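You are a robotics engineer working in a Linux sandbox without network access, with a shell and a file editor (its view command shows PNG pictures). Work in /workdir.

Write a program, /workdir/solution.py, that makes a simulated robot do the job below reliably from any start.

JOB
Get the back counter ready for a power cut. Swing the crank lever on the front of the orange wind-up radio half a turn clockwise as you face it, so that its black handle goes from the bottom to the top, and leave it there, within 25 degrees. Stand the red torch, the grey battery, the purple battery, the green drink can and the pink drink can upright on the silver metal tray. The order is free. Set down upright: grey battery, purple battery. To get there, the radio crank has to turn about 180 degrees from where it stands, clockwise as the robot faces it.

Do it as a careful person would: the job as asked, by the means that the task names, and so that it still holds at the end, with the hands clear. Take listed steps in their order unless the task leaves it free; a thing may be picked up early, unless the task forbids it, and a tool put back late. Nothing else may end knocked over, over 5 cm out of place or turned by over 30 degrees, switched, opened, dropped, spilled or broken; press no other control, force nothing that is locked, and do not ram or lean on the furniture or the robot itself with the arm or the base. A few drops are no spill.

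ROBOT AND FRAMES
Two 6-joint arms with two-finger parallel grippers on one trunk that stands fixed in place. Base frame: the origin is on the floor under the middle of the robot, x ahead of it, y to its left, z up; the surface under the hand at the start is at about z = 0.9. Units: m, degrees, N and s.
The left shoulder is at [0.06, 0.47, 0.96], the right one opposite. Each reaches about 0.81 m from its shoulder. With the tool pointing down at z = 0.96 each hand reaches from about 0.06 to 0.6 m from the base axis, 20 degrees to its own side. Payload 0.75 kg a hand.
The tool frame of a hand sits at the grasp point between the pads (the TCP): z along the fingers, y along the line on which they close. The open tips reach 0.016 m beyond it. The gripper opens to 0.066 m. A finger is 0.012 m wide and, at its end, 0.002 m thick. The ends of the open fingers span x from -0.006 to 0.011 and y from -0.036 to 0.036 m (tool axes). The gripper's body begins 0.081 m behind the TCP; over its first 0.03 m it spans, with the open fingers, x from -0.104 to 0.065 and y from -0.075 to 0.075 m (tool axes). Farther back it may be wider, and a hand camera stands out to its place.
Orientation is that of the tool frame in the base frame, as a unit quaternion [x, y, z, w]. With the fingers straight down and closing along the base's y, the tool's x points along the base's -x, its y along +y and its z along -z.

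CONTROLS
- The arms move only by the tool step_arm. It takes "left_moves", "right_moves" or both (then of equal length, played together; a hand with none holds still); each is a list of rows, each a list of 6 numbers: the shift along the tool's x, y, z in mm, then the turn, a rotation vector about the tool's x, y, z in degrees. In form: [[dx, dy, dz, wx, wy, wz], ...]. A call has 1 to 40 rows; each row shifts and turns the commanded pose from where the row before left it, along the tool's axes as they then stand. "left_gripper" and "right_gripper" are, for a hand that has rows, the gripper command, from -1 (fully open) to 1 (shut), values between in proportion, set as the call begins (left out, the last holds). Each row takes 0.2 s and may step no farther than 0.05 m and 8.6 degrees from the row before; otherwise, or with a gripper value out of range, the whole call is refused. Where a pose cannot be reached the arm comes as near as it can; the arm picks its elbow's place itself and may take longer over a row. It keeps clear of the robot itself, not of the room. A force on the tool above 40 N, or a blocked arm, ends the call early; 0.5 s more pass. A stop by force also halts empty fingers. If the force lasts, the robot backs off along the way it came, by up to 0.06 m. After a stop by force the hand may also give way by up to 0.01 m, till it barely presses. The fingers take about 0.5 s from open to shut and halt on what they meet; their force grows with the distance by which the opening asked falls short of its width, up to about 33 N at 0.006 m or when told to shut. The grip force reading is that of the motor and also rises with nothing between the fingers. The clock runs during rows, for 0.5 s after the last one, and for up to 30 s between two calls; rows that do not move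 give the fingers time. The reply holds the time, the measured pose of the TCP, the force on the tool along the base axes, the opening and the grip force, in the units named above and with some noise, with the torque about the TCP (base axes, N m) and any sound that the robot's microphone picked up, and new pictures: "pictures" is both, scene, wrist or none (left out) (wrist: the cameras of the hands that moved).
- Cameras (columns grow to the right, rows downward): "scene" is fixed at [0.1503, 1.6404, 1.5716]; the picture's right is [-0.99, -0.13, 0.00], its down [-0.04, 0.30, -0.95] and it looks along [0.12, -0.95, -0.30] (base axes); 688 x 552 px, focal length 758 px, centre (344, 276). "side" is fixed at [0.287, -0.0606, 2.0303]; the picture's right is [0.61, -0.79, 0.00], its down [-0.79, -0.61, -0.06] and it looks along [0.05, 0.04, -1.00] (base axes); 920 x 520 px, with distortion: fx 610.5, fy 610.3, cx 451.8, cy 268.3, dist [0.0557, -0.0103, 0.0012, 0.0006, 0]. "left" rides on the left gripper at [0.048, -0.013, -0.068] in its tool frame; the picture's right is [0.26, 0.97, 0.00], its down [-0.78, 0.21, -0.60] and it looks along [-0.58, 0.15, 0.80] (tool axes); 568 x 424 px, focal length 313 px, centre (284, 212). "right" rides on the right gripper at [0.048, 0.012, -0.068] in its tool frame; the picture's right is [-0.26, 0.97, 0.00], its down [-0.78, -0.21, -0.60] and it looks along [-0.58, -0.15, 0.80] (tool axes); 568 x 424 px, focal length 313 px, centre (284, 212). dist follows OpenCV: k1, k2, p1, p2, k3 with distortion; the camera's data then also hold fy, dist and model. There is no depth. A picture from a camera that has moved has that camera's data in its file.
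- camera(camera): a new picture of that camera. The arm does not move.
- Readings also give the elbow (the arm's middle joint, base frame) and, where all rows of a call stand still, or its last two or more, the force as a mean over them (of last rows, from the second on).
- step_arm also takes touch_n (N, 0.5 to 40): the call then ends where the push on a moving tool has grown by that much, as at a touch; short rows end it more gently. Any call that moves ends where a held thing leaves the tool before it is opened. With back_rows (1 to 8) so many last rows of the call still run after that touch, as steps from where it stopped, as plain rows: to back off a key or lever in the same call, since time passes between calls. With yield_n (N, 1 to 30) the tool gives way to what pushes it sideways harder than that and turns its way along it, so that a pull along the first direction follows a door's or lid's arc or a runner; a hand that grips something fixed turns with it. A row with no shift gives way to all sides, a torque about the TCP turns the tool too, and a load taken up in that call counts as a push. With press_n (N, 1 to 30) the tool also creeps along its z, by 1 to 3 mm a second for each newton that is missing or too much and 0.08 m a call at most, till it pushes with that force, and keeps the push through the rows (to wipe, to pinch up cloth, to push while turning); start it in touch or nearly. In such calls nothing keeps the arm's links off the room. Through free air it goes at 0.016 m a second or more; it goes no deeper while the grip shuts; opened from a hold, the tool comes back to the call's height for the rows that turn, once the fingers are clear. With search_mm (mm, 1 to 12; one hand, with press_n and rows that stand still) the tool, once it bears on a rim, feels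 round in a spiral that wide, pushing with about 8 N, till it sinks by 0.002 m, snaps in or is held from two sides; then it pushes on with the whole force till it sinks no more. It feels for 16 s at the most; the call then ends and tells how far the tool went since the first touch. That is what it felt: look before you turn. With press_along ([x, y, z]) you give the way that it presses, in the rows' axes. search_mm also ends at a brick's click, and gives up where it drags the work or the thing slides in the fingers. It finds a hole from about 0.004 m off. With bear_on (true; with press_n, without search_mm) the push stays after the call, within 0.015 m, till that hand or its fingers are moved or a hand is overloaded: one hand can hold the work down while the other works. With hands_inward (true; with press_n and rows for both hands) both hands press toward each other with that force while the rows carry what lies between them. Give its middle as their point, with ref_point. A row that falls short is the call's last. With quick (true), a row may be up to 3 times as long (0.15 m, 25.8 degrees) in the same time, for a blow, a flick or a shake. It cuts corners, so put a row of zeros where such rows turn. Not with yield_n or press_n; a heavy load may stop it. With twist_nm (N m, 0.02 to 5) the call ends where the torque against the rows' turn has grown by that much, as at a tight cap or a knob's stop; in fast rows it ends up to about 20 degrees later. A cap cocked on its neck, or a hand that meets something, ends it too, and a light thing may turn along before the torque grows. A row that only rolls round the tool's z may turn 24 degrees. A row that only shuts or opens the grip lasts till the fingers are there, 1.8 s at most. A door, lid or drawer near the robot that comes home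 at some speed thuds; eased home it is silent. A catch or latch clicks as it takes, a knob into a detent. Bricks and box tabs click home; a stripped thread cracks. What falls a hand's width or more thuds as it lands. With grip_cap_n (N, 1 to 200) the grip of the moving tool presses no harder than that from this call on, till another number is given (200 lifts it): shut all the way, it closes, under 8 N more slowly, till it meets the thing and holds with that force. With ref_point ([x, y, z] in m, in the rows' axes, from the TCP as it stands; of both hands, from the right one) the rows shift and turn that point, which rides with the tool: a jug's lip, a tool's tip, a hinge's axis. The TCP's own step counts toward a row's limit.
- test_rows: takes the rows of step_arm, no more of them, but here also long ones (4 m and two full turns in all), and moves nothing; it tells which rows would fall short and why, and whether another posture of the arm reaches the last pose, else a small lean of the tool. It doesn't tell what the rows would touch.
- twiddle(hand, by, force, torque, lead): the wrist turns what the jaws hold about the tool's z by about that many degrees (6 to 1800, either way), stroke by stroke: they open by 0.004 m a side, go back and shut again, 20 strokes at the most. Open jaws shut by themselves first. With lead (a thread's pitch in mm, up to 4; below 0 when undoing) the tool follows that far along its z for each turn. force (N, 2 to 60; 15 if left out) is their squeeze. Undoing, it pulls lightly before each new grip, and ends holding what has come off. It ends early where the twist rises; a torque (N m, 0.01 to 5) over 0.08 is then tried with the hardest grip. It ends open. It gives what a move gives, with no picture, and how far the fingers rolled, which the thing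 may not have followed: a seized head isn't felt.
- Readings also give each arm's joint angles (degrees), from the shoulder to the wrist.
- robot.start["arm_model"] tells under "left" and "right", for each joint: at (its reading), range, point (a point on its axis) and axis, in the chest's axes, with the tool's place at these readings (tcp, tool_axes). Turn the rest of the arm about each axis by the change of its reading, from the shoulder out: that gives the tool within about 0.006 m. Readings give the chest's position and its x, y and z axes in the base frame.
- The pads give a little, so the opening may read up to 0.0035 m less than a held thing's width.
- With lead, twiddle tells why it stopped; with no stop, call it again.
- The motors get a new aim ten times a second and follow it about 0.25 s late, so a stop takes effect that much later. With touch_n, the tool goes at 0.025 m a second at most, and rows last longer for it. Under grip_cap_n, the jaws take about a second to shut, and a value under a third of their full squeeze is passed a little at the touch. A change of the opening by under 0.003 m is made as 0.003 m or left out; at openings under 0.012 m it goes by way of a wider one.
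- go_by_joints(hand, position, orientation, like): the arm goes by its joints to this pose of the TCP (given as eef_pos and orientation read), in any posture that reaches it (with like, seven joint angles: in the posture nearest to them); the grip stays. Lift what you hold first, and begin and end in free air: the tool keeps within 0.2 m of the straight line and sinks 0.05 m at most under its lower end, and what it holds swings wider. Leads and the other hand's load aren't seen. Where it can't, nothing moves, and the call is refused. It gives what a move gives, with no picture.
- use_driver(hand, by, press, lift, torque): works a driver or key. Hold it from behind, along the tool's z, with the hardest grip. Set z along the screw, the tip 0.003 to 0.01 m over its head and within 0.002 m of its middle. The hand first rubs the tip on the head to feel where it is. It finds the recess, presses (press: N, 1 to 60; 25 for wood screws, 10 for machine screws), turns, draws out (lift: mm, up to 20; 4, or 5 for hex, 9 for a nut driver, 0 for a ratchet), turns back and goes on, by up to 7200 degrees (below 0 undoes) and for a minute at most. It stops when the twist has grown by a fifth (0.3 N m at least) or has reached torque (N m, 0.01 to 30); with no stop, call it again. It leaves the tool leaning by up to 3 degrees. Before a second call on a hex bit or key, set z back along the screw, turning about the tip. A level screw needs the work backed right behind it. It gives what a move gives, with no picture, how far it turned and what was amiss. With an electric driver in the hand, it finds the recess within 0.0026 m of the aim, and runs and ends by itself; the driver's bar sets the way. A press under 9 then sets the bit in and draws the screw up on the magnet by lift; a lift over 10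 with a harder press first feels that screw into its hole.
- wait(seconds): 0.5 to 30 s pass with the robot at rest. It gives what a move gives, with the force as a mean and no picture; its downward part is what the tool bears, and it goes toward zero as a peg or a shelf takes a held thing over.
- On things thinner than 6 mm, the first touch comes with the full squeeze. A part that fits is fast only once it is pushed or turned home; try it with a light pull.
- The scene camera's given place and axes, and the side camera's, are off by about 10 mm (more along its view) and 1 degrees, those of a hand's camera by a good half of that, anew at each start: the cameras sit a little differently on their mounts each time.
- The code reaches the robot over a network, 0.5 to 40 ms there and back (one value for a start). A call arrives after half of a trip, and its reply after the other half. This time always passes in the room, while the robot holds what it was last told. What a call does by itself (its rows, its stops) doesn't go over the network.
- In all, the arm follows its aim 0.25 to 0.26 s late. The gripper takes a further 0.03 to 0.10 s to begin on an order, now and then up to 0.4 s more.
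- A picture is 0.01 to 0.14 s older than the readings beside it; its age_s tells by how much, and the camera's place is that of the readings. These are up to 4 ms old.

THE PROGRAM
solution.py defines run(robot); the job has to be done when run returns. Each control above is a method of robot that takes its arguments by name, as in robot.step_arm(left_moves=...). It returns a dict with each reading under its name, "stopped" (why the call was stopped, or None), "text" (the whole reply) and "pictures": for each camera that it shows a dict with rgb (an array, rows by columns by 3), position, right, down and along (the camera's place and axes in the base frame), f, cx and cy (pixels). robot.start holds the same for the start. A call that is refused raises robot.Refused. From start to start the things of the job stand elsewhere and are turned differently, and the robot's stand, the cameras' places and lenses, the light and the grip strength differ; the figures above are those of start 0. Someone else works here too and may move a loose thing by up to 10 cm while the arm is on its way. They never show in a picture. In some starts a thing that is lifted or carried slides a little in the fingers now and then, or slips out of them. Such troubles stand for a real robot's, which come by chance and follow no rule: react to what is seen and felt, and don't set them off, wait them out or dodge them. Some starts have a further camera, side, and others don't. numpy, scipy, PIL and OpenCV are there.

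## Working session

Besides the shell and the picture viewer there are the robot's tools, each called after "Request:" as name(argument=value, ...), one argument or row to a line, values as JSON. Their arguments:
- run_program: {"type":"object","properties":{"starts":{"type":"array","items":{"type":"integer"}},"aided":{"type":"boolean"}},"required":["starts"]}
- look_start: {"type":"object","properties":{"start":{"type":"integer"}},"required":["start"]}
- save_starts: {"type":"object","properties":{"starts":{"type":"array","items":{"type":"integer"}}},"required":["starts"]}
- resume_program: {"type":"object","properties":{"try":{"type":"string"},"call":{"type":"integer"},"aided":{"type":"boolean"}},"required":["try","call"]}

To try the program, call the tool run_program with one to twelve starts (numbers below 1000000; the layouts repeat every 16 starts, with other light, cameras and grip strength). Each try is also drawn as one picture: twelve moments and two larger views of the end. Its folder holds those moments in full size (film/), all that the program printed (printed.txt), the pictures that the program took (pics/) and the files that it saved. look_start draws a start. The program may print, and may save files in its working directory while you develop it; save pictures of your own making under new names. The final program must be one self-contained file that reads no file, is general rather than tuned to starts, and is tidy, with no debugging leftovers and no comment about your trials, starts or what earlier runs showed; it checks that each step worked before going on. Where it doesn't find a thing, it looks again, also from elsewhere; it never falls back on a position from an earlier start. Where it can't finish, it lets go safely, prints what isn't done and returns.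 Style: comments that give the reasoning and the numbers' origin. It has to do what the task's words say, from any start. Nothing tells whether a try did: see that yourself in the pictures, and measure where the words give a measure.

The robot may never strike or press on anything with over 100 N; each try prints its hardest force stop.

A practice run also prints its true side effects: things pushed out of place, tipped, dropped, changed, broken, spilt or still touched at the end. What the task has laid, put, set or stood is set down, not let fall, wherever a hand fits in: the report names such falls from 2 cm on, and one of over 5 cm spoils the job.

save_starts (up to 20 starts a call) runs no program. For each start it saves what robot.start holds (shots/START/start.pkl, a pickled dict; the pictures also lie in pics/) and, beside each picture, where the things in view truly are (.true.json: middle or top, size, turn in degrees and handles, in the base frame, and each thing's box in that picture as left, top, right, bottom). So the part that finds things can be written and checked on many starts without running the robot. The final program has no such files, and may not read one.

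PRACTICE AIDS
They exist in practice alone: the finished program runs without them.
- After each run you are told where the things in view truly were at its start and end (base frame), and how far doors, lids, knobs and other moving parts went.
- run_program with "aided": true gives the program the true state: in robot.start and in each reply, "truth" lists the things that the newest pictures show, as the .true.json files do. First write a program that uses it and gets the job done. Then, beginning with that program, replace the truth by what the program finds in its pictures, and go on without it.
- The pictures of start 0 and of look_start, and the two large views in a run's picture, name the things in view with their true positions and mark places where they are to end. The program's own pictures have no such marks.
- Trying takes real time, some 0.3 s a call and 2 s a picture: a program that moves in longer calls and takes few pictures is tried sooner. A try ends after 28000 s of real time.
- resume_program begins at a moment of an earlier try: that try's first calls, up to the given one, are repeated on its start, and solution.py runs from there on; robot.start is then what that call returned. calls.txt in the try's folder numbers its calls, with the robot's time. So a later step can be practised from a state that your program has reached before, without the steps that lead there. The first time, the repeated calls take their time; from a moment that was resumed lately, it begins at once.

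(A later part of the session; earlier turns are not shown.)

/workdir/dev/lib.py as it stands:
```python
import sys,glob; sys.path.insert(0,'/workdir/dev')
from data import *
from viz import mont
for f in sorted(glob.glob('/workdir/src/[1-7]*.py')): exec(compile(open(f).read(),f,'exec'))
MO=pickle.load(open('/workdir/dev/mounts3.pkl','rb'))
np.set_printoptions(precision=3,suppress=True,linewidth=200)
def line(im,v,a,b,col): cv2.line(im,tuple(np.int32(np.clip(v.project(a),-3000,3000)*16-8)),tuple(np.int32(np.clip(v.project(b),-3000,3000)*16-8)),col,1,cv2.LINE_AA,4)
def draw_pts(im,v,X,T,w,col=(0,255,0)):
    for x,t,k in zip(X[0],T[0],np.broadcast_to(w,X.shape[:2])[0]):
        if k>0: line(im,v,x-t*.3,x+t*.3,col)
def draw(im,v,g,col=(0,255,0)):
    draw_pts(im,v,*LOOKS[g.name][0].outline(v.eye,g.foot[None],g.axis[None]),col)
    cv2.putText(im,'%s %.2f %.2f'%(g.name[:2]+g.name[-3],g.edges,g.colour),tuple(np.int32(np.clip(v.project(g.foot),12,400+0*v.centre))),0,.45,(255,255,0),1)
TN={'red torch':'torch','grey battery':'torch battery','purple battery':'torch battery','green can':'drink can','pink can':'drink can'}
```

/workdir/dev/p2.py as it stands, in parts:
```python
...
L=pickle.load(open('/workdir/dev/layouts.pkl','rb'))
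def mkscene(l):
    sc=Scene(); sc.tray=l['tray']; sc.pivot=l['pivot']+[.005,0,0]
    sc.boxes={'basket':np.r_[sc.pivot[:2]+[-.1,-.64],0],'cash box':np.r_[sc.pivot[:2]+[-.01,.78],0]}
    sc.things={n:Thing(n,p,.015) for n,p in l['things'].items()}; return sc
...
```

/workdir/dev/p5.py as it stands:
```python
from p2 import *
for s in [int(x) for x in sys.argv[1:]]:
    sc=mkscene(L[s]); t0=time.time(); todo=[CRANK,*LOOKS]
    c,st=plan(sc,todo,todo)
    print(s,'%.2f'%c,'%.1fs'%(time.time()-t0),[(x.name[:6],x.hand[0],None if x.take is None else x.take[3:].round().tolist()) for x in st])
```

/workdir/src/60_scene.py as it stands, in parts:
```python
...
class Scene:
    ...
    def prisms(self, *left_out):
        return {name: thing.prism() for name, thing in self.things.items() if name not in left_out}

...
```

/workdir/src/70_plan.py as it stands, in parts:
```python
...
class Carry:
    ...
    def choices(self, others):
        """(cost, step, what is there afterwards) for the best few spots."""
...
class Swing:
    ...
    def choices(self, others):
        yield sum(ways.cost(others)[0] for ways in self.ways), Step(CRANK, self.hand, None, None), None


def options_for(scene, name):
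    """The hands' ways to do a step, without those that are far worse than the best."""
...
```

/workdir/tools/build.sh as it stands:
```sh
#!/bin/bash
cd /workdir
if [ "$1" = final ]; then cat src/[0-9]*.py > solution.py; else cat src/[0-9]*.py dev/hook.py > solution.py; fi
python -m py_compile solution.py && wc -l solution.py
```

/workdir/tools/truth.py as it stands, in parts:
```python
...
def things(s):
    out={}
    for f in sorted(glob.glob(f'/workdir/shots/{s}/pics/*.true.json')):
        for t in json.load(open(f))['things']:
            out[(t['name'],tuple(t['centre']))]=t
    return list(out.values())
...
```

```bash
cd /workdir/dev && export OMP_NUM_THREADS=1 OPENBLAS_NUM_THREADS=1 && python p5.py 1 2 3 5 6 7 8 9 10 11 12 13 14 15 16; cat > p6.py <<'E'
from p2 import *
for s in [int(x) for x in sys.argv[1:]]:
  for name in ('red torch','grey battery','green can'):
    out=[]
    for az in range(0,360,45):
        sc=mkscene(L[s]); t=sc.things[name]; t.axis=np.array([np.cos(np.radians(az)),np.sin(np.radians(az)),0])
        t0=time.time(); o=options_for(sc,name); oth=list(sc.prisms(name).values())
        r=min(((*next(x.choices(oth))[:2],type(x).__name__,next(x.choices([]))[0]) for x in o),key=lambda r:r[0])
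        out.append('%d:%s%s %.1f/%.1f'%(az,r[2][0],r[1].hand[0],r[0],r[3]))
    print(s,name,t.place[:2],' | '.join(out),'%.1fs'%(time.time()-t0))
E
python p6.py 1 2 5 7
```

```text
1 1.79 3.0s [('crank', 'r', None), ('green ', 'l', [-23.0, 45.0, 0.0]), ('red to', 'r', [20.0, 45.0, 0.0]), ('pink c', 'l', [-51.0, 55.0, 0.0]), ('grey b', 'r', [19.0, 35.0, 0.0]), ('purple', 'r', [49.0, 35.0, 0.0])]
2 1.60 3.2s [('crank', 'r', None), ('purple', 'r', [-19.0, 35.0, 0.0]), ('green ', 'l', [-47.0, 45.0, 0.0]), ('red to', 'r', [1.0, 45.0, 0.0]), ('grey b', 'r', [-62.0, 35.0, 0.0]), ('pink c', 'l', [-62.0, 45.0, 0.0])]
3 2.18 3.0s [('crank', 'l', None), ('pink c', 'l', [-10.0, 45.0, 0.0]), ('purple', 'r', [56.0, 45.0, 0.0]), ('grey b', 'r', [68.0, 25.0, 0.0]), ('green ', 'l', [0.0, 35.0, 0.0]), ('red to', 'r', [41.0, 45.0, 0.0])]
5 1.47 3.1s [('crank', 'r', None), ('pink c', 'l', [-55.0, 55.0, 0.0]), ('green ', 'l', [-37.0, 35.0, 0.0]), ('red to', 'r', [11.0, 45.0, 0.0]), ('grey b', 'r', [20.0, 35.0, 0.0]), ('purple', 'r', [7.0, 35.0, 0.0])]
6 1.66 3.2s [('crank', 'l', None), ('green ', 'l', [6.0, 35.0, 0.0]), ('pink c', 'l', [-5.0, 35.0, 0.0]), ('grey b', 'r', [57.0, 35.0, 0.0]), ('purple', 'r', [27.0, 35.0, 0.0]), ('red to', 'r', [47.0, 45.0, 0.0])]
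7 2.49 3.4s [('crank', 'l', None), ('red to', 'l', [-63.0, 55.0, 0.0]), ('purple', 'r', [79.0, 45.0, 0.0]), ('grey b', 'r', [-3.0, 45.0, 0.0]), ('pink c', 'l', [40.0, 45.0, 0.0]), ('green ', 'l', [6.0, 35.0, 0.0])]
8 2.32 3.3s [('pink c', 'l', [-34.0, 35.0, 0.0]), ('crank', 'l', None), ('purple', 'r', [-14.0, 45.0, 0.0]), ('red to', 'r', [20.0, 45.0, 0.0]), ('grey b', 'r', [-24.0, 45.0, 0.0]), ('green ', 'l', [-43.0, 55.0, 0.0])]
9 2.71 3.2s [('crank', 'l', None), ('green ', 'l', [-1.0, 45.0, 0.0]), ('pink c', 'l', [-11.0, 35.0, 0.0]), ('red to', 'r', [16.0, 45.0, 0.0]), ('grey b', 'r', [11.0, 35.0, 0.0]), ('purple', 'r', [19.0, 35.0, 0.0])]
10 4.77 3.2s [('crank', 'l', None), ('red to', 'r', [20.0, 45.0, 0.0]), ('grey b', 'r', [9.0, 35.0, 0.0]), ('green ', 'l', [-22.0, 45.0, 0.0]), ('pink c', 'l', [-41.0, 45.0, 0.0]), ('purple', 'r', [-33.0, 62.0, 0.0])]
11 5.56 3.3s [('crank', 'r', None), ('green ', 'l', [-37.0, 55.0, 0.0]), ('pink c', 'l', [-49.0, 45.0, 0.0]), ('red to', 'r', [18.0, 45.0, 0.0]), ('purple', 'r', [-7.0, 45.0, 0.0]), ('grey b', 'r', [-24.0, 45.0, 0.0])]
12 1.99 3.4s [('crank', 'l', None), ('grey b', 'r', [64.0, 55.0, 0.0]), ('purple', 'r', [41.0, 45.0, 0.0]), ('red to', 'r', [56.0, 62.0, 0.0]), ('green ', 'l', [-26.0, 45.0, 0.0]), ('pink c', 'l', [-8.0, 35.0, 0.0])]
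13 3.55 3.3s [('crank', 'l', None), ('red to', 'r', [62.0, 62.0, 0.0]), ('purple', 'r', [1.0, 45.0, 0.0]), ('grey b', 'r', [22.0, 35.0, 0.0]), ('green ', 'l', [0.0, 45.0, 0.0]), ('pink c', 'l', [-24.0, 45.0, 0.0])]
14 2.53 3.5s [('crank', 'l', None), ('red to', 'r', [26.0, 55.0, 0.0]), ('purple', 'r', [35.0, 35.0, 0.0]), ('grey b', 'r', [-27.0, 45.0, 0.0]), ('pink c', 'l', [-2.0, 35.0, 0.0]), ('green ', 'l', [9.0, 35.0, 0.0])]
15 1.78 3.3s [('crank', 'r', None), ('pink c', 'l', [-52.0, 55.0, 0.0]), ('green ', 'l', [-49.0, 45.0, 0.0]), ('red to', 'r', [15.0, 45.0, 0.0]), ('grey b', 'r', [-5.0, 35.0, 0.0]), ('purple', 'r', [9.0, 35.0, 0.0])]
16 2.02 3.3s [('crank', 'l', None), ('grey b', 'r', [19.0, 35.0, 0.0]), ('red to', 'r', [35.0, 45.0, 0.0]), ('green ', 'l', [-42.0, 45.0, 0.0]), ('purple', 'r', [-11.0, 35.0, 0.0]), ('pink c', 'l', [-28.0, 35.0, 0.0])]
1 red torch [ 0.362 -0.361] 0:Cr 0.6/0.2 | 45:Cr 0.4/0.2 | 90:Cr 0.2/0.2 | 135:Cr 0.2/0.2 | 180:Cr 0.1/0.1 | 225:Cr 0.2/0.2 | 270:Cr 0.2/0.2 | 315:Cr 0.2/0.2 0.1s
1 grey battery [ 0.499 -0.315] 0:Cr 2.4/0.9 | 45:Cr 3.0/0.8 | 90:Cr 2.0/0.3 | 135:Cr 0.8/0.4 | 180:Cr 1.9/0.3 | 225:Cr 0.8/0.3 | 270:Cr 0.7/0.3 | 315:Cr 2.0/0.3 0.1s
1 green can [0.393 0.206] 0:Cl 0.3/0.3 | 45:Cl 0.2/0.2 | 90:Cl 0.2/0.2 | 135:Cl 0.2/0.2 | 180:Cl 0.1/0.1 | 225:Cl 0.2/0.2 | 270:Cl 0.2/0.2 | 315:Cl 1.2/1.0 0.1s
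2 red torch [ 0.41  -0.465] 0:Cr 0.2/0.2 | 45:Cr 0.2/0.2 | 90:Cr 0.2/0.2 | 135:Cr 0.2/0.2 | 180:Cr 0.3/0.3 | 225:Cr 0.2/0.2 | 270:Cr 0.2/0.2 | 315:Cr 0.3/0.2 0.1s
2 grey battery [ 0.519 -0.614] 0:Cr 2.0/1.9 | 45:Cr 0.6/0.6 | 90:Cr 0.4/0.3 | 135:Cr 1.8/0.5 | 180:Cr 2.8/1.6 | 225:Fr 2.6/1.6 | 270:Fr 1.6/0.4 | 315:Fr 3.2/0.7 0.2s
2 green can [0.389 0.263] 0:Cl 0.3/0.3 | 45:Cl 0.2/0.2 | 90:Cl 0.2/0.2 | 135:Cl 0.2/0.2 | 180:Cl 0.4/0.1 | 225:Cl 1.2/0.1 | 270:Cl 11.5/0.2 | 315:Cl 1.4/0.4 0.1s
5 red torch [ 0.416 -0.398] 0:Cr 1.0/0.3 | 45:Cr 0.8/0.3 | 90:Cr 0.3/0.2 | 135:Cr 0.2/0.2 | 180:Cr 0.3/0.3 | 225:Cr 0.3/0.2 | 270:Cr 0.6/0.2 | 315:Cr 0.7/0.2 0.1s
5 grey battery [ 0.504 -0.434] 0:Cr 1.2/1.2 | 45:Cr 0.5/0.5 | 90:Cr 1.5/0.5 | 135:Cr 9.2/0.5 | 180:Cr 9.5/0.4 | 225:Cr 1.1/0.3 | 270:Cr 0.6/0.6 | 315:Cr 0.4/0.4 0.1s
5 green can [0.445 0.176] 0:Cl 54.4/0.6 | 45:Cl 46.2/0.2 | 90:Cl 9.7/0.1 | 135:Cl 0.8/0.2 | 180:Cl 0.2/0.2 | 225:Cl 0.3/0.3 | 270:Cl 0.4/0.4 | 315:Fl 0.9/0.2 0.2s
7 red torch [ 0.354 -0.107] 0:Cr 0.4/0.4 | 45:Cl 0.9/0.9 | 90:Cl 0.3/0.3 | 135:Cl 0.2/0.2 | 180:Cr 0.2/0.2 | 225:Cr 0.3/0.3 | 270:Cr 0.3/0.3 | 315:Cr 0.3/0.3 0.1s
7 grey battery [ 0.442 -0.279] 0:Cr 1.1/0.9 | 45:Cr 1.2/0.7 | 90:Cr 0.6/0.4 | 135:Cr 0.7/0.4 | 180:Cr 0.5/0.4 | 225:Cr 0.9/0.8 | 270:Cr 1.8/1.6 | 315:Fr 0.5/0.3 0.2s
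7 green can [0.572 0.522] 0:Fl 1.1/0.2 | 45:Cl 0.9/0.9 | 90:Cl 0.3/0.3 | 135:Cl 0.2/0.2 | 180:Cl 0.7/0.2 | 225:Cl 4.7/0.2 | 270:Cl 53.0/0.2 | 315:Cl 199.1/0.6 0.1s
```

```bash
cd /workdir && tools/build.sh
```

```text
1762 solution.py
```

Request:
run_program(
  starts=[39,37],
  aided=true,
)

```text
start 39: the program ran to its end; ended at 520 s after 226 calls; force stops 0; side effects: none; picture: runs/021_start39/film.png
truly, at the start (base frame, m): radio crank middle [0.707, 0.14, 0.961], turned to 0.0 degrees (shut 0.0, open 360.0); torch battery middle [0.442, -0.279, 0.93], turned 131.0 degrees; baking tray middle [0.554, 0.101, 0.909], turned 91.0 degrees; torch middle [0.354, -0.107, 0.975], turned -111.0 degrees; torch battery middle [0.554, -0.133, 0.93], turned -88.0 degrees; drink can middle [0.572, 0.522, 0.967], turned -87.0 degrees; drink can middle [0.551, 0.427, 0.967], turned -86.0 degrees; wind-up radio power switch middle [0.72, 0.25, 1.035], turned to 0.0 degrees (shut 0.0, open 90.0)
truly, at the end (base frame, m): radio crank middle [0.707, 0.137, 1.008], turned to 186.1 degrees (shut 0.0, open 360.0); torch battery middle [0.488, 0.011, 0.934], turned 167.0 degrees; baking tray middle [0.554, 0.101, 0.909], turned 91.0 degrees; torch middle [0.557, 0.102, 0.979], turned -68.0 degrees; torch battery middle [0.586, -0.019, 0.934], turned -149.0 degrees; drink can middle [0.486, 0.202, 0.971], turned -127.0 degrees; drink can middle [0.584, 0.201, 0.971], turned -157.0 degrees
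truly, parts that move: radio crank turns from 0 (shut) to 360 (open) degrees: 0 at the start, 0 to 186.1 on the way, 186.1 at the end; wind-up radio power switch turns from 0 (shut) to 90 (open) degrees: 0 at the start, 0 to 0 on the way, 0 at the end; pod key cabinet door turns from 0 (shut) to 105 (open) degrees: 0 at the start, 0 to 0 on the way, 0 at the end; petty cash box lid turns from 0 (shut) to 105 (open) degrees: -0 at the start, -0 to -0 on the way, -0 at the end
Done: the crank is at the top and all five things stand on the tray.
calls 227 time 520.5 cpu 76

start 37: the program ran to its end; ended at 499 s after 223 calls; force stops 0; side effects: none; picture: runs/021_start37/film.png
truly, at the start (base frame, m): radio crank middle [0.657, -0.11, 0.961], turned to 0.0 degrees (shut 0.0, open 360.0); torch battery middle [0.504, -0.434, 0.93], turned 68.0 degrees; baking tray middle [0.443, -0.106, 0.909], turned -68.0 degrees; torch middle [0.416, -0.398, 0.975], turned -16.0 degrees; torch battery middle [0.688, -0.394, 0.93], turned -2.0 degrees; drink can middle [0.445, 0.176, 0.967], turned -4.0 degrees; drink can middle [0.482, 0.272, 0.967], turned -169.0 degrees; wind-up radio power switch middle [0.67, 0.0, 1.035], turned to 0.0 degrees (shut 0.0, open 90.0); pod key middle [0.674, 0.18, 0.904], turned -72.0 degrees
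truly, at the end (base frame, m): radio crank middle [0.657, -0.112, 1.008], turned to 185.0 degrees (shut 0.0, open 360.0); torch battery middle [0.41, -0.208, 0.934], turned 69.0 degrees; baking tray middle [0.443, -0.106, 0.909], turned -68.0 degrees; torch middle [0.462, -0.084, 0.979], turned 15.0 degrees; torch battery middle [0.5, -0.174, 0.934], turned 69.0 degrees; drink can middle [0.426, 0.038, 0.971], turned -17.0 degrees; drink can middle [0.359, -0.057, 0.971], turned 179.0 degrees
truly, parts that move: radio crank turns from 0 (shut) to 360 (open) degrees: 0 at the start, 0 to 185 on the way, 185 at the end; wind-up radio power switch turns from 0 (shut) to 90 (open) degrees: 0 at the start, 0 to 0 on the way, 0 at the end; petty cash box lid turns from 0 (shut) to 105 (open) degrees: -0 at the start, -0 to -0 on the way, -0 at the end; pod key cabinet door turns from 0 (shut) to 105 (open) degrees: 0 at the start, 0 to 0 on the way, 0 at the end
Done: the crank is at the top and all five things stand on the tray.
calls 224 time 498.8 cpu 76
```

```bash
cd /workdir && cut -c1-190 runs/021_start37/trace.txt | head -150
```

```text
[2]    l <genexpr>/sweep_views t1 (286 57 1166.8) lag (0.2 2.8 4.9) r1.0 F -4,12,-7 w65.9 g0 off (0.6 1.8 3.8)
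[3]    l <genexpr>/sweep_views t5 (186 322 1272.6) lag (1.9 0.1 -3.3) r0.5 F 1,-2,-9 w65.9 g0 off (-2.8 5.6 2.6)
[4]    l <genexpr>/sweep_views t7 (233 393 1275.4) lag (-2.1 4.7 -0.3) r1.0 F -6,-0,-18 w65.9 g0 off (-8.4 7.6 5.4)
[5]    l <genexpr>/sweep_views t9 (249 475 1274.9) lag (-4.1 5.2 -0.8) r1.1 F -6,-3,-17 w65.9 g0 off (-11.0 5.2 4.9)
[6]    r <genexpr>/sweep_views t10 (284 -213 1163.2) lag (2.0 2.6 -10.5) r1.6 F 2,-1,-9 w65.9 g0 off (-0.5 -0.8 -1.1)
[7]    r <genexpr>/sweep_views t14 (186 -320 1271.8) lag (2.0 1.8 -4.1) r0.9 F 3,0,-12 w65.9 g0 off (-2.7 -3.7 1.8)
[8]    r <genexpr>/sweep_views t16 (237 -388 1272.3) lag (2.3 0.7 -3.4) r0.7 F 2,4,-6 w65.9 g0 off (-4.0 -2.2 2.3)
[9]    r <genexpr>/sweep_views t18 (254 -472 1272.9) lag (1.0 -2.4 -2.8) r1.0 F -1,3,-10 w65.9 g0 off (-5.9 -2.4 2.9)
[9] radio 0.18 -2 (738.8 -66.6 985.0) handle (679.4 -63.1 951.2) 0.0 (56.4 46.9 16.2) tilt [-1.2  2.1 -0.2] bias [0. 0. 0.]
[9] radio 0.46 4 (686.5 -145.0 985.0) handle (644.8 -114.9 942.9) 0.0 (21.8 -4.9 7.9) tilt [-5.4  5.   0.5] bias [0. 0. 0.]
[9] radio 0.39 -4 (700.2 -77.9 985.0) handle (625.1 -75.5 917.5) 0.0 (2.1 34.5 -17.5) tilt [-0.1 -2.1 -0.9] bias [0. 0. 0.]
[9] radio 0.49 -2 (686.2 -119.9 985.0) handle (593.9 -70.9 930.1) 0.0 (-29.1 39.1 -4.9) tilt [-1.1 -0.4 -6. ] bias [0. 0. 0.]
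[9] see red torch 1.02 seen 0.96 rng 0.42 at (419.3 -379.3) err (-5.5 17.4) tilt 0 axis [ 0.5 -0.3] bias [-0.9 -0.7 -0.4]
[9] see grey battery 1.17 seen 0.82 rng 0.44 at (511.2 -414.9) err (21.0 18.2) tilt 0 axis [ 0.9 -0. ] bias [-0.9 -0.7 -0.4]
[9] see purple battery 1.14 seen 1.00 rng 0.56 at (710.9 -353.2) err (24.7 31.7) tilt 0 axis [ 1.3 -0.4] bias [-0.9 -0.7 -0.4]
[9] see green can 1.02 seen 1.00 rng 0.34 at (452.2 170.0) err (33.8 -10.3) tilt 0 axis [-3.5 -0.5] bias [-4.2  1.4 -5.2]
[9] see pink can 0.84 seen 1.00 rng 0.50 at (476.4 266.3) err (2.9 -9.7) tilt 0 axis [-3.6 -4.9] bias [-4.2  1.4 -5.2]
[9] box tray 2.49 [ 0.425 -0.087  2.056] (-18.0 19.1) 5.8
[9] box basket 0.86 [ 0.617 -0.726  0.106]
[9] box cash box 0.45 [0.612 0.764 0.966]
[10]    r park/travel t38 (197 -328 1270.0) lag (-1.8 -3.9 -0.4) r0.8 F -5,-7,-19 w65.9 g0 off (-0.8 -2.8 0.0)
[11]    l view_tray/travel t45 (292 119 1183.1) lag (-0.5 3.9 3.7) r0.8 F -11,19,-18 w65.9 g0 off (0.3 2.7 3.1)
[12]    l view_tray/look t46 (292 119 1183.1) lag (-0.5 3.8 3.7) r0.8 F -11,18,-19 w65.9 g0
[13]    l park/travel t49 (168 308 1272.0) lag (-2.5 6.1 1.6) r1.0 F -5,5,-18 w65.9 g0 off (-1.6 4.8 2.0)
[14]    r view_tray/travel t55 (341 -174 1180.4) lag (-2.7 -1.4 0.9) r0.3 F -15,-14,-19 w65.9 g0 off (-1.6 -0.3 0.4)
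[15]    r view_tray/look t56 (341 -174 1180.4) lag (-2.7 -1.4 0.9) r0.3 F -15,-14,-18 w65.9 g0
[15] see red torch 1.10 seen 0.86 rng 0.65 at (417.8 -394.8) err (-0.3 -19.9) tilt 0 axis [-1.2 -1.9] bias [-5.3  1.3 -4.6]
[15] see purple battery 1.34 seen 0.48 rng 0.56 at (721.5 -363.9) err (39.3 24.2) tilt 0 axis [ 0.7 -0.7] bias [-0.9 -0.7 -0.4]
[15] see green can 1.23 seen 1.00 rng 0.33 at (448.8 167.0) err (1.6 -11.0) tilt 0 axis [-2.8 -1.7] bias [-5.3  1.3 -4.6]
[15] box tray 0.78 [ 0.44  -0.109  1.927] (-3.1 -2.6) -1.6
[15] box tray 0.56 [ 0.431 -0.095  2.045] (-11.7 10.8) 5.2
[15] PLAN 1.53 ['crankr', 'red tor', 'grey br', 'pink cl', 'green l', 'purpler'] None None
[16]    r preview/travel t66 (493 -226 1119.1) lag (1.6 2.3 -4.6) r0.8 F 12,8,7 w65.9 g0 off (-0.7 1.0 -0.9)
[17]    r preview/look t66 (493 -226 1119.1) lag (1.6 2.3 -4.6) r0.8 F 13,9,9 w65.9 g0
[17] see purple battery 1.33 seen 0.81 rng 0.38 at (711.6 -376.2) err (19.1 12.1) tilt 0 axis [-1.3  1.5] bias [-1.  -0.6  1.3]
[17] radio 0.56 -4 (694.7 -109.3 985.0) handle (618.4 -106.7 935.9) 0.0 (-4.6 3.3 0.9) tilt [ 0.8 -0.7 -4. ] bias [-1.  -0.6  1.3]
[17] PLAN 1.52 ['crankr', 'red tor', 'grey br', 'pink cl', 'green l', 'purpler'] None None
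[18]    r swing_crank/fingers t72 (494 -226 1118.1) lag (2.0 2.2 -5.6) r0.6 F 14,8,10 w51.8 g0
[19]    r swing_crank/travel t75 (574 -127 989.0) lag (-1.4 -2.6 -1.4) r0.8 F -16,-15,-3 w51.8 g0 off (-0.4 -1.8 -2.3)
[20]    r swing_crank/look t76 (574 -127 989.0) lag (-1.4 -2.6 -1.4) r0.8 F -16,-15,-2 w51.8 g0
[20] radio 0.60 -1 (691.9 -114.9 985.0) handle (627.6 -115.6 935.2) 0.0 (4.6 -5.6 0.2) tilt [ 0.1  1.8 -0.5] bias [-1.5 -0.8  3.1]
[21]    r swing_crank/take_handle t78 (581 -126 986.5) lag (-3.2 0.0 -1.1) r0.5 F -17,-14,-2 w51.8 g0 off (-2.2 0.8 -2.0)
[22]    r take_handle/look t79 (581 -126 986.5) lag (-3.2 0.0 -1.1) r0.5 F -17,-13,-1 w51.8 g0
[22] radio 0.58 -1 (692.1 -115.3 985.0) handle (627.6 -116.0 935.2) 0.0 (4.6 -6.0 0.2) tilt [ 0.2  1.7 -0.4] bias [-1.4 -0.6  3.2]
[23]    r swing_crank/take_handle t81 (598 -121 960.3) lag (-3.5 0.4 -1.5) r0.6 F -17,-13,-1 w51.8 g0 off (-2.6 1.1 -2.5)
[24]    r take_handle/shift t84 (625 -116 938.3) lag (-2.8 0.8 -1.2) r0.4 F -21,-16,-2 w51.8 g0 off (-2.0 1.5 -2.3)
[25]    r take_handle/fingers t88 (626 -117 939.3) lag (-1.8 0.1 -0.2) r0.5 F -16,-11,0 w22.4 g9
[26]    r swing_crank/wind t88 (627 -112 939.8) lag (2.5 -6.0 -1.5) r1.3 F 0,-1,5 w21.8 g8 ang -1 push 2 [17. 46. 11.] q [41. 61.]
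[27]    r swing_crank/wind t89 (628 -107 940.3) lag (2.5 -7.0 -3.7) r1.3 F 1,-0,6 w21.8 g8 ang 5 push 3 [19. 46. 17.] q [42. 61.]
[28]    r swing_crank/wind t90 (629 -103 941.7) lag (2.5 -9.1 -5.4) r1.8 F -6,-8,3 w21.8 g7 ang 11 push 3 [21. 47. 24.] q [42. 61.]
[29]    r swing_crank/wind t91 (629 -98 943.2) lag (2.8 -10.0 -8.4) r2.0 F -11,-12,0 w21.8 g8 ang 16 push 4 [23. 47. 29.] q [42. 61.]
[30]    r swing_crank/wind t92 (630 -94 944.7) lag (3.0 -11.3 -11.9) r2.1 F -20,-18,-3 w21.8 g8 ang 21 push 5 [25. 48. 35.] q [42. 61.]
[31]    r swing_crank/wind t93 (630 -91 947.2) lag (2.9 -12.2 -14.9) r2.8 F -21,-20,-5 w21.8 g7 ang 26 push 6 [27. 49. 41.] q [42. 61.]
[32]    r swing_crank/wind t94 (631 -85 951.1) lag (3.3 -10.4 -17.6) r2.6 F -5,-8,-1 w21.8 g7 ang 32 push 6 [29. 50. 47.] q [42. 61.]
[33]    r swing_crank/leave_handle t95 (630 -85 951.2) lag (-0.2 -0.1 0.1) r0.2 F -16,-11,-1 w21.8 g7
[34]    r leave_handle/fingers t96 (631 -85 951.1) lag (0.2 -0.5 0.0) r0.4 F -2,-2,2 w51.5 g0
[35]    r swing_crank/leave_handle t99 (592 -108 990.3) lag (3.3 0.3 -21.7) r2.1 F 22,14,0 w51.5 g0 off (1.6 -0.9 -9.6)
[36]    r swing_crank/travel t104 (566 -107 993.7) lag (-2.1 1.1 3.1) r0.3 F -2,0,4 w51.5 g0 off (-2.4 0.8 -1.5)
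[37]    r swing_crank/look t105 (566 -107 993.6) lag (-2.1 1.0 3.0) r0.3 F -4,-2,2 w51.5 g0
[37] radio 0.59 42 (693.1 -117.7 985.0) handle (628.4 -83.0 949.2) 42.0 (5.4 -6.0 1.2) tilt [-0.   2.1 -1. ] bias [-1.4 -0.6  3.2]
[38]    r swing_crank/take_handle t108 (580 -101 994.8) lag (-3.0 1.0 -0.2) r0.6 F -16,-15,-3 w51.5 g0 off (-2.0 1.8 -1.1)
[39]    r take_handle/look t109 (580 -101 994.8) lag (-3.0 1.0 -0.2) r0.6 F -16,-14,-2 w51.5 g0
[39] radio 0.55 41 (691.2 -118.0 985.0) handle (626.8 -84.3 948.0) 42.0 (3.8 -7.3 0.0) tilt [-0.5  2.1 -0.6] bias [-1.3 -0.5  3.5]
[40]    r swing_crank/take_handle t111 (595 -96 969.4) lag (-4.3 -0.1 -1.2) r0.6 F -16,-13,1 w51.5 g0 off (-3.3 0.6 -2.1)
[41]    r settle/shift t112 (599 -94 972.3) lag (-2.9 1.0 0.0) r0.2 F -18,-15,-2 w51.5 g0 off (-1.9 1.7 -1.0)
[42]    r take_handle/shift t114 (624 -86 949.9) lag (-3.0 1.0 -0.4) r0.2 F -18,-14,0 w51.5 g0 off (-2.2 1.7 -1.5)
[43]    r take_handle/fingers t118 (625 -85 950.0) lag (-1.8 1.2 -0.3) r0.4 F -11,-9,1 w21.8 g9
[44]    r swing_crank/wind t120 (626 -80 954.8) lag (2.8 -7.0 -13.3) r2.1 F 3,0,0 w21.4 g8 ang 42 push 4 [22. 55. 31.] q [40. 65.]
[45]    r swing_crank/wind t121 (626 -75 963.2) lag (1.7 -4.9 -11.1) r1.7 F -6,-7,-0 w21.8 g8 ang 50 push 4 [20. 58. 40.] q [40. 65.]
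[46]    r swing_crank/wind t122 (628 -71 972.7) lag (2.0 -2.7 -7.5) r1.2 F 0,-3,-1 w22.1 g9 ang 62 push 3 [18. 61. 50.] q [40. 65.]
[47]    r swing_crank/wind t123 (629 -70 981.7) lag (1.1 -1.8 -4.6) r0.9 F -3,-4,3 w22.4 g11 ang 74 push 2 [16. 65. 61.] q [40. 66.]
[48]    r swing_crank/wind t124 (630 -71 987.7) lag (0.9 -1.2 -4.9) r0.7 F -2,-3,2 w22.7 g10 ang 85 push 1 [13. 68. 69.] q [41. 66.]
[49]    r swing_crank/leave_handle t126 (630 -71 987.5) lag (-0.1 -0.2 -0.2) r0.2 F -8,-8,1 w22.7 g10
[50]    r leave_handle/fingers t128 (629 -71 986.7) lag (-0.5 -0.1 -1.0) r0.4 F -2,-2,0 w51.5 g0
[51]    r swing_crank/leave_handle t130 (577 -84 1010.7) lag (3.3 1.8 -21.3) r1.7 F 17,15,-3 w51.5 g0 off (1.6 0.1 -9.3)
[52]    r swing_crank/travel t135 (560 -85 1026.3) lag (-2.9 -0.7 -0.6) r0.7 F -16,-14,-1 w51.5 g0 off (-2.0 0.3 -1.4)
[53]    r swing_crank/look t136 (560 -85 1026.3) lag (-2.9 -0.7 -0.6) r0.7 F -16,-15,-2 w51.5 g0
[53] radio 0.65 92 (691.1 -119.7 985.0) handle (625.6 -68.4 988.0) 91.8 (2.6 -8.4 1.0) tilt [-0.6  1.1 -0.8] bias [-1.3 -0.5  3.5]
[54]    r swing_crank/take_handle t143 (568 -85 1018.6) lag (0.8 -0.2 7.1) r0.9 F 3,2,6 w51.5 g0 off (0.3 -0.8 1.4)
[55]    r take_handle/look t144 (568 -85 1018.6) lag (0.8 -0.2 7.1) r0.9 F 3,2,5 w51.5 g0
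[55] radio 0.53 91 (693.1 -120.7 985.0) handle (626.9 -69.5 986.1) 91.8 (3.9 -9.5 -0.9) tilt [ 0.4  0.1 -1.4] bias [-1.3 -0.4  3.5]
[56]    r swing_crank/take_handle t146 (589 -78 997.6) lag (-3.3 0.0 -0.5) r0.5 F -15,-12,3 w51.5 g0 off (-2.4 0.9 -1.4)
[57]    r take_handle/shift t149 (624 -70 987.2) lag (-2.4 0.3 -0.5) r0.4 F -17,-14,3 w51.5 g0 off (-1.6 1.0 -1.6)
[58]    r take_handle/fingers t152 (625 -70 988.2) lag (-1.6 0.9 0.5) r0.4 F -11,-9,2 w23.0 g9
[59]    r swing_crank/wind t154 (625 -71 988.8) lag (0.5 -0.5 -6.2) r1.0 F -4,-5,0 w23.0 g10 ang 92 push 0 [ 13.  73. -99.] q [40. 70.]
[60]    r swing_crank/wind t154 (626 -71 990.1) lag (-0.4 1.7 -12.7) r1.3 F -1,2,-1 w23.0 g10 ang 93 push 2 [ 13.  73. -98.] q [40. 70.]
[61]    r swing_crank/wind t155 (625 -71 990.2) lag (-1.9 2.7 -20.3) r2.6 F -10,-12,-6 w23.0 g10 ang 95 push 4 [ 13.  73. -97.] q [40. 70.]
[62]    r swing_crank/wind t156 (625 -72 991.2) lag (-2.5 3.9 -27.3) r2.7 F -9,-8,-6 w23.0 g10 ang 95 push 6 [ 13.  73. -96.] q [40. 70.]
[63]    r swing_crank/wind t157 (626 -72 992.5) lag (-3.1 5.7 -33.6) r3.3 F -2,-0,-8 w23.0 g9 ang 96 push 8 [ 12.  74. -95.] q [40. 70.]
[64]    r swing_crank/wind t158 (626 -72 994.7) lag (-4.1 7.6 -38.8) r3.7 F -3,1,-9 w23.0 g10 ang 98 push 10 [ 12.  74. -94.] q [40. 70.]
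[65]    r swing_crank/wind t159 (626 -72 997.0) lag (-5.3 10.4 -43.4) r4.4 F -1,1,-11 w23.0 g9 ang 100 push 12 [ 11.  75. -91.] q [40. 70.]
[66]    r swing_crank/wind t160 (625 -74 1000.3) lag (-6.4 12.6 -46.7) r4.5 F -2,0,-13 w23.0 g9 ang 103 push 14 [ 11.  75. -89.] q [40. 70.]
[67]    r swing_crank/wind t161 (626 -76 1004.9) lag (-7.2 16.0 -47.4) r4.8 F 2,8,-12 w23.0 g9 ang 108 push 15 [ 10.  76. -85.] q [40. 69.]
[68]    r swing_crank/wind t162 (626 -79 1011.4) lag (-8.3 19.2 -44.6) r4.4 F 4,12,-11 w22.7 g10 ang 114 push 15 [  9.  78. -79.] q [40. 69.]
[69]    r swing_crank/wind t163 (628 -86 1020.0) lag (-8.3 20.1 -36.7) r4.1 F 6,14,-8 w22.1 g9 ang 123 push 15 [  7.  80. -71.] q [40. 69.]
[70]    r swing_crank/leave_handle t164 (628 -86 1020.2) lag (-0.3 -0.1 0.2) r0.5 F -10,-10,1 w22.1 g9
[71]    r leave_handle/fingers t166 (628 -87 1018.9) lag (-0.5 -0.4 -1.1) r0.7 F -9,-9,1 w51.8 g0
[72]    r swing_crank/leave_handle t168 (572 -93 1030.7) lag (3.6 2.8 -21.4) r2.1 F 16,15,-4 w51.8 g0 off (1.8 0.7 -9.7)
[73]    r swing_crank/travel t173 (556 -87 1060.5) lag (-2.3 0.2 -0.4) r0.5 F -16,-18,-5 w51.8 g0 off (-1.4 1.2 -1.3)
[74]    r swing_crank/look t174 (556 -87 1060.5) lag (-2.3 0.2 -0.4) r0.5 F -15,-18,-5 w51.8 g0
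[74] radio 0.66 135 (690.1 -117.3 985.0) handle (624.0 -82.4 1020.8) 135.1 (1.0 -7.4 0.8) tilt [-0.3 -0.3  0.5] bias [-1.3 -0.4  3.5]
[75]    r swing_crank/take_handle t178 (562 -87 1039.3) lag (0.5 -0.7 3.2) r0.3 F -4,-7,3 w51.8 g0 off (0.3 -1.0 -2.3)
[76]    r take_handle/look t179 (562 -87 1039.3) lag (0.5 -0.7 3.2) r0.3 F -3,-8,2 w51.8 g0
[76] radio 0.68 135 (691.1 -120.2 985.0) handle (625.5 -85.4 1019.9) 135.1 (2.5 -10.4 -0.1) tilt [0.1 1.  0.4] bias [-1.3 -0.4  3.4]
[77]    r swing_crank/take_handle t182 (586 -86 1025.9) lag (-2.1 0.3 -0.8) r0.4 F -16,-15,0 w51.8 g0 off (-1.3 1.1 -1.8)
[78]    r take_handle/shift t184 (621 -85 1020.7) lag (-2.6 0.6 -0.8) r0.4 F -18,-17,-0 w51.8 g0 off (-1.8 1.4 -1.9)
[79]    r take_handle/fingers t188 (622 -86 1020.1) lag (-1.7 0.5 -1.4) r0.5 F -21,-20,-1 w22.7 g9
[80]    r swing_crank/wind t190 (622 -92 1024.5) lag (-9.0 19.3 -23.4) r3.6 F -4,3,-6 w22.1 g7 ang 135 push 11 [  1.  79. -28.] q [40. 68.]
[81]    r swing_crank/wind t191 (621 -98 1028.0) lag (-9.0 21.0 -17.8) r3.2 F -7,-0,-4 w21.8 g6 ang 144 push 11 [ -1.  80. -19.] q [40. 67.]
[82]    r swing_crank/wind t192 (621 -106 1030.4) lag (-8.7 21.2 -12.5) r3.0 F 3,11,0 w21.8 g10 ang 153 push 11 [-3. 80. -9.] q [40. 67.]
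[83]    r swing_crank/wind t193 (621 -114 1031.7) lag (-8.7 20.7 -6.7) r2.8 F 5,12,1 w21.8 g10 ang 163 push 10 [-5. 81.  1.] q [40. 67.]
[84]    r swing_crank/wind t195 (620 -123 1031.4) lag (-7.6 18.7 -1.4) r2.4 F 5,12,5 w22.4 g10 ang 173 push 10 [-8. 82. 11.] q [40. 68.]
[85]    r swing_crank/leave_handle t196 (620 -123 1031.5) lag (0.0 0.0 0.1) r0.0 F -1,-3,2 w22.4 g10
[86]    r leave_handle/fingers t197 (620 -123 1030.6) lag (-0.1 -0.4 -0.8) r0.3 F -0,-1,2 w52.5 g0
[87]    r swing_crank/leave_handle t200 (563 -115 1040.8) lag (3.6 2.8 -20.6) r2.2 F 16,18,-3 w52.5 g0 off (1.7 0.6 -9.4)
[88]    r swing_crank/travel t203 (556 -126 1066.5) lag (0.4 3.1 -25.5) r2.7 F -0,1,-9 w52.5 g0 off (-1.0 1.7 -9.7)
[89]    r swing_crank/look t204 (556 -126 1066.5) lag (0.4 3.1 -25.5) r2.7 F -0,1,-10 w52.5 g0
[89] radio 0.67 185 (688.9 -117.1 985.0) handle (622.6 -122.1 1035.3) 185.0 (-0.4 -8.1 0.3) tilt [-0.  -0.7  0.6] bias [-1.3 -0.4  3.4]
[89] PLAN 0.95 ['red tor', 'grey br', 'pink cl', 'green l', 'purpler'] [ 0.418 -0.395  1.035 11.873 45.     0.   ] [ 0.504 -0.174  1.035 33.679 45.     0.   ]
[90]    r preview/travel t210 (298 -420 1123.3) lag (2.1 0.8 -0.2) r0.7 F 12,4,9 w52.5 g0 off (-2.1 -0.0 3.3)
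[91]    r preview/look t211 (298 -420 1123.3) lag (2.1 0.8 -0.2) r0.7 F 10,4,9 w52.5 g0
[91] see red torch 1.11 seen 1.00 rng 0.27 at (418.6 -393.9) err (2.7 4.2) tilt 0 axis [0.2 0.1] bias [-1.3 -0.5  3.4]
[91] see grey battery 0.87 seen 1.00 rng 0.37 at (510.3 -424.5) err (6.2 7.4) tilt 0 axis [-0.   0.6] bias [-1.3 -0.5  3.4]
[91] see purple battery 0.77 seen 1.00 rng 0.57 at (728.5 -377.4) err (59.8 15.2) tilt 0 axis [1.1 0.2] bias [-1.3 -0.5  3.4]
[91] PLAN 0.96 ['red tor', 'purpler', 'grey br', 'pink cl', 'green l'] [ 0.419 -0.394  1.035 11.979 45.     0.   ] [ 0.466 -0.089  1.035 43.225 45.     0.   ]
[92]    r move_thing/fingers t215 (298 -420 1123.2) lag (2.2 0.4 -0.3) r0.5 F 12,0,8 w65.9 g0
[93]    r move_thing/travel t217 (352 -408 1084.5) lag (0.3 0.1 -0.8) r0.8 F 11,3,8 w65.9 g0 off (-3.2 -0.7 3.5)
[94]    r move_thing/look t218 (352 -408 1084.5) lag (0.4 0.1 -0.8) r0.7 F 12,3,7 w65.9 g0
[94] see red torch 1.09 seen 0.63 rng 0.19 at (417.6 -396.4) err (1.0 -0.1) tilt 0 axis [-1.1  0.6] bias [-1.2 -0.4  3.5]
[94] see grey battery 0.88 seen 1.00 rng 0.29 at (508.2 -429.3) err (2.7 1.4) tilt 0 axis [-0.5  0.7] bias [-1.2 -0.4  3.5]
[95]    r move_thing/pick t222 (414 -398 1074.2) lag (-5.3 0.1 -2.1) r0.9 F -12,0,-6 w65.9 g0 off (-3.8 0.4 -1.6)
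[96]    r settle/shift t223 (418 -399 1074.9) lag (-5.1 -0.3 -1.4) r0.9 F -13,-0,-6 w65.9 g0 off (-3.5 0.0 -0.9)
[97]    r pick/look t224 (418 -399 1075.0) lag (-5.1 -0.3 -1.3) r0.9 F -12,-0,-7 w65.9 g0
[98]    r pick/shift t226 (419 -399 1036.1) lag (-1.3 0.5 5.6) r0.8 F -0,1,7 w65.9 g0 off (-2.2 0.3 1.3)
[99]    r pick/fingers t229 (420 -399 1035.4) lag (-0.4 0.2 4.9) r0.9 F 0,-0,4 w50.9 g19
[99] hover check 0.69 seen 0.38 side (-1.4) ahead (-0.7) up (1.0) roll -1.8 floor (900.4)
[100]    r rise/shift t231 (418 -400 1068.5) lag (-1.4 -0.3 -13.9) r2.2 F 2,1,-12 w50.9 g19 off (-2.6 -0.6 -1.3)
[101]    r move_thing/carry t239 (466 -90 1071.6) lag (-0.6 -2.7 -1.1) r0.9 F -15,-13,-9 w50.9 g19 off (0.7 -1.4 1.2)
[102]    l carry/look t240 (168 308 1272.3) lag (-2.4 6.1 1.9) r1.0 F -4,5,-14 w65.9 g0
[102] carried at (36.2)
[103]    r set_down/shift t241 (466 -89 1055.2) lag (0.1 -0.3 5.6) r0.3 F 3,2,7 w50.9 g19 off (-0.1 -0.4 3.0)
[104]    r set_down/shift t242 (466 -89 1050.9) lag (0.1 -0.3 5.3) r0.3 F 2,2,7 w50.9 g19 off (-0.1 -0.5 2.7)
[105]    r set_down/shift t243 (465 -89 1046.6) lag (-0.3 -0.5 5.0) r0.3 F 1,3,7 w50.9 g19 off (-0.5 -0.7 2.4)
[106]    r set_down/shift t244 (466 -88 1046.0) lag (0.5 0.4 8.4) r0.7 F 3,3,9 w50.9 g19 off (0.3 0.2 5.8)
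[107]    r set_down/shift t244 (467 -88 1045.8) lag (1.2 1.1 12.2) r1.2 F 5,5,11 w50.9 g19 off (1.0 0.9 9.6)
[107] contact (10.4)
[108]    r let_go/fingers t246 (467 -89 1041.8) lag (1.0 0.0 8.2) r0.5 F 2,0,5 w65.9 g0
[109]    r rise/shift t248 (466 -89 1074.3) lag (2.2 1.4 -22.0) r2.6 F -0,1,-10 w65.9 g0 off (0.7 0.0 -6.9)
[110]    r rise/shift t249 (467 -88 1086.7) lag (3.3 1.8 -22.1) r2.7 F -1,-1,-10 w65.9 g0 off (1.5 0.1 -7.0)
[111]    r move_thing/let_go t252 (411 -141 1098.5) lag (3.7 2.8 -9.7) r1.5 F 13,11,6 w65.9 g0 off (0.7 -0.0 -1.3)
```

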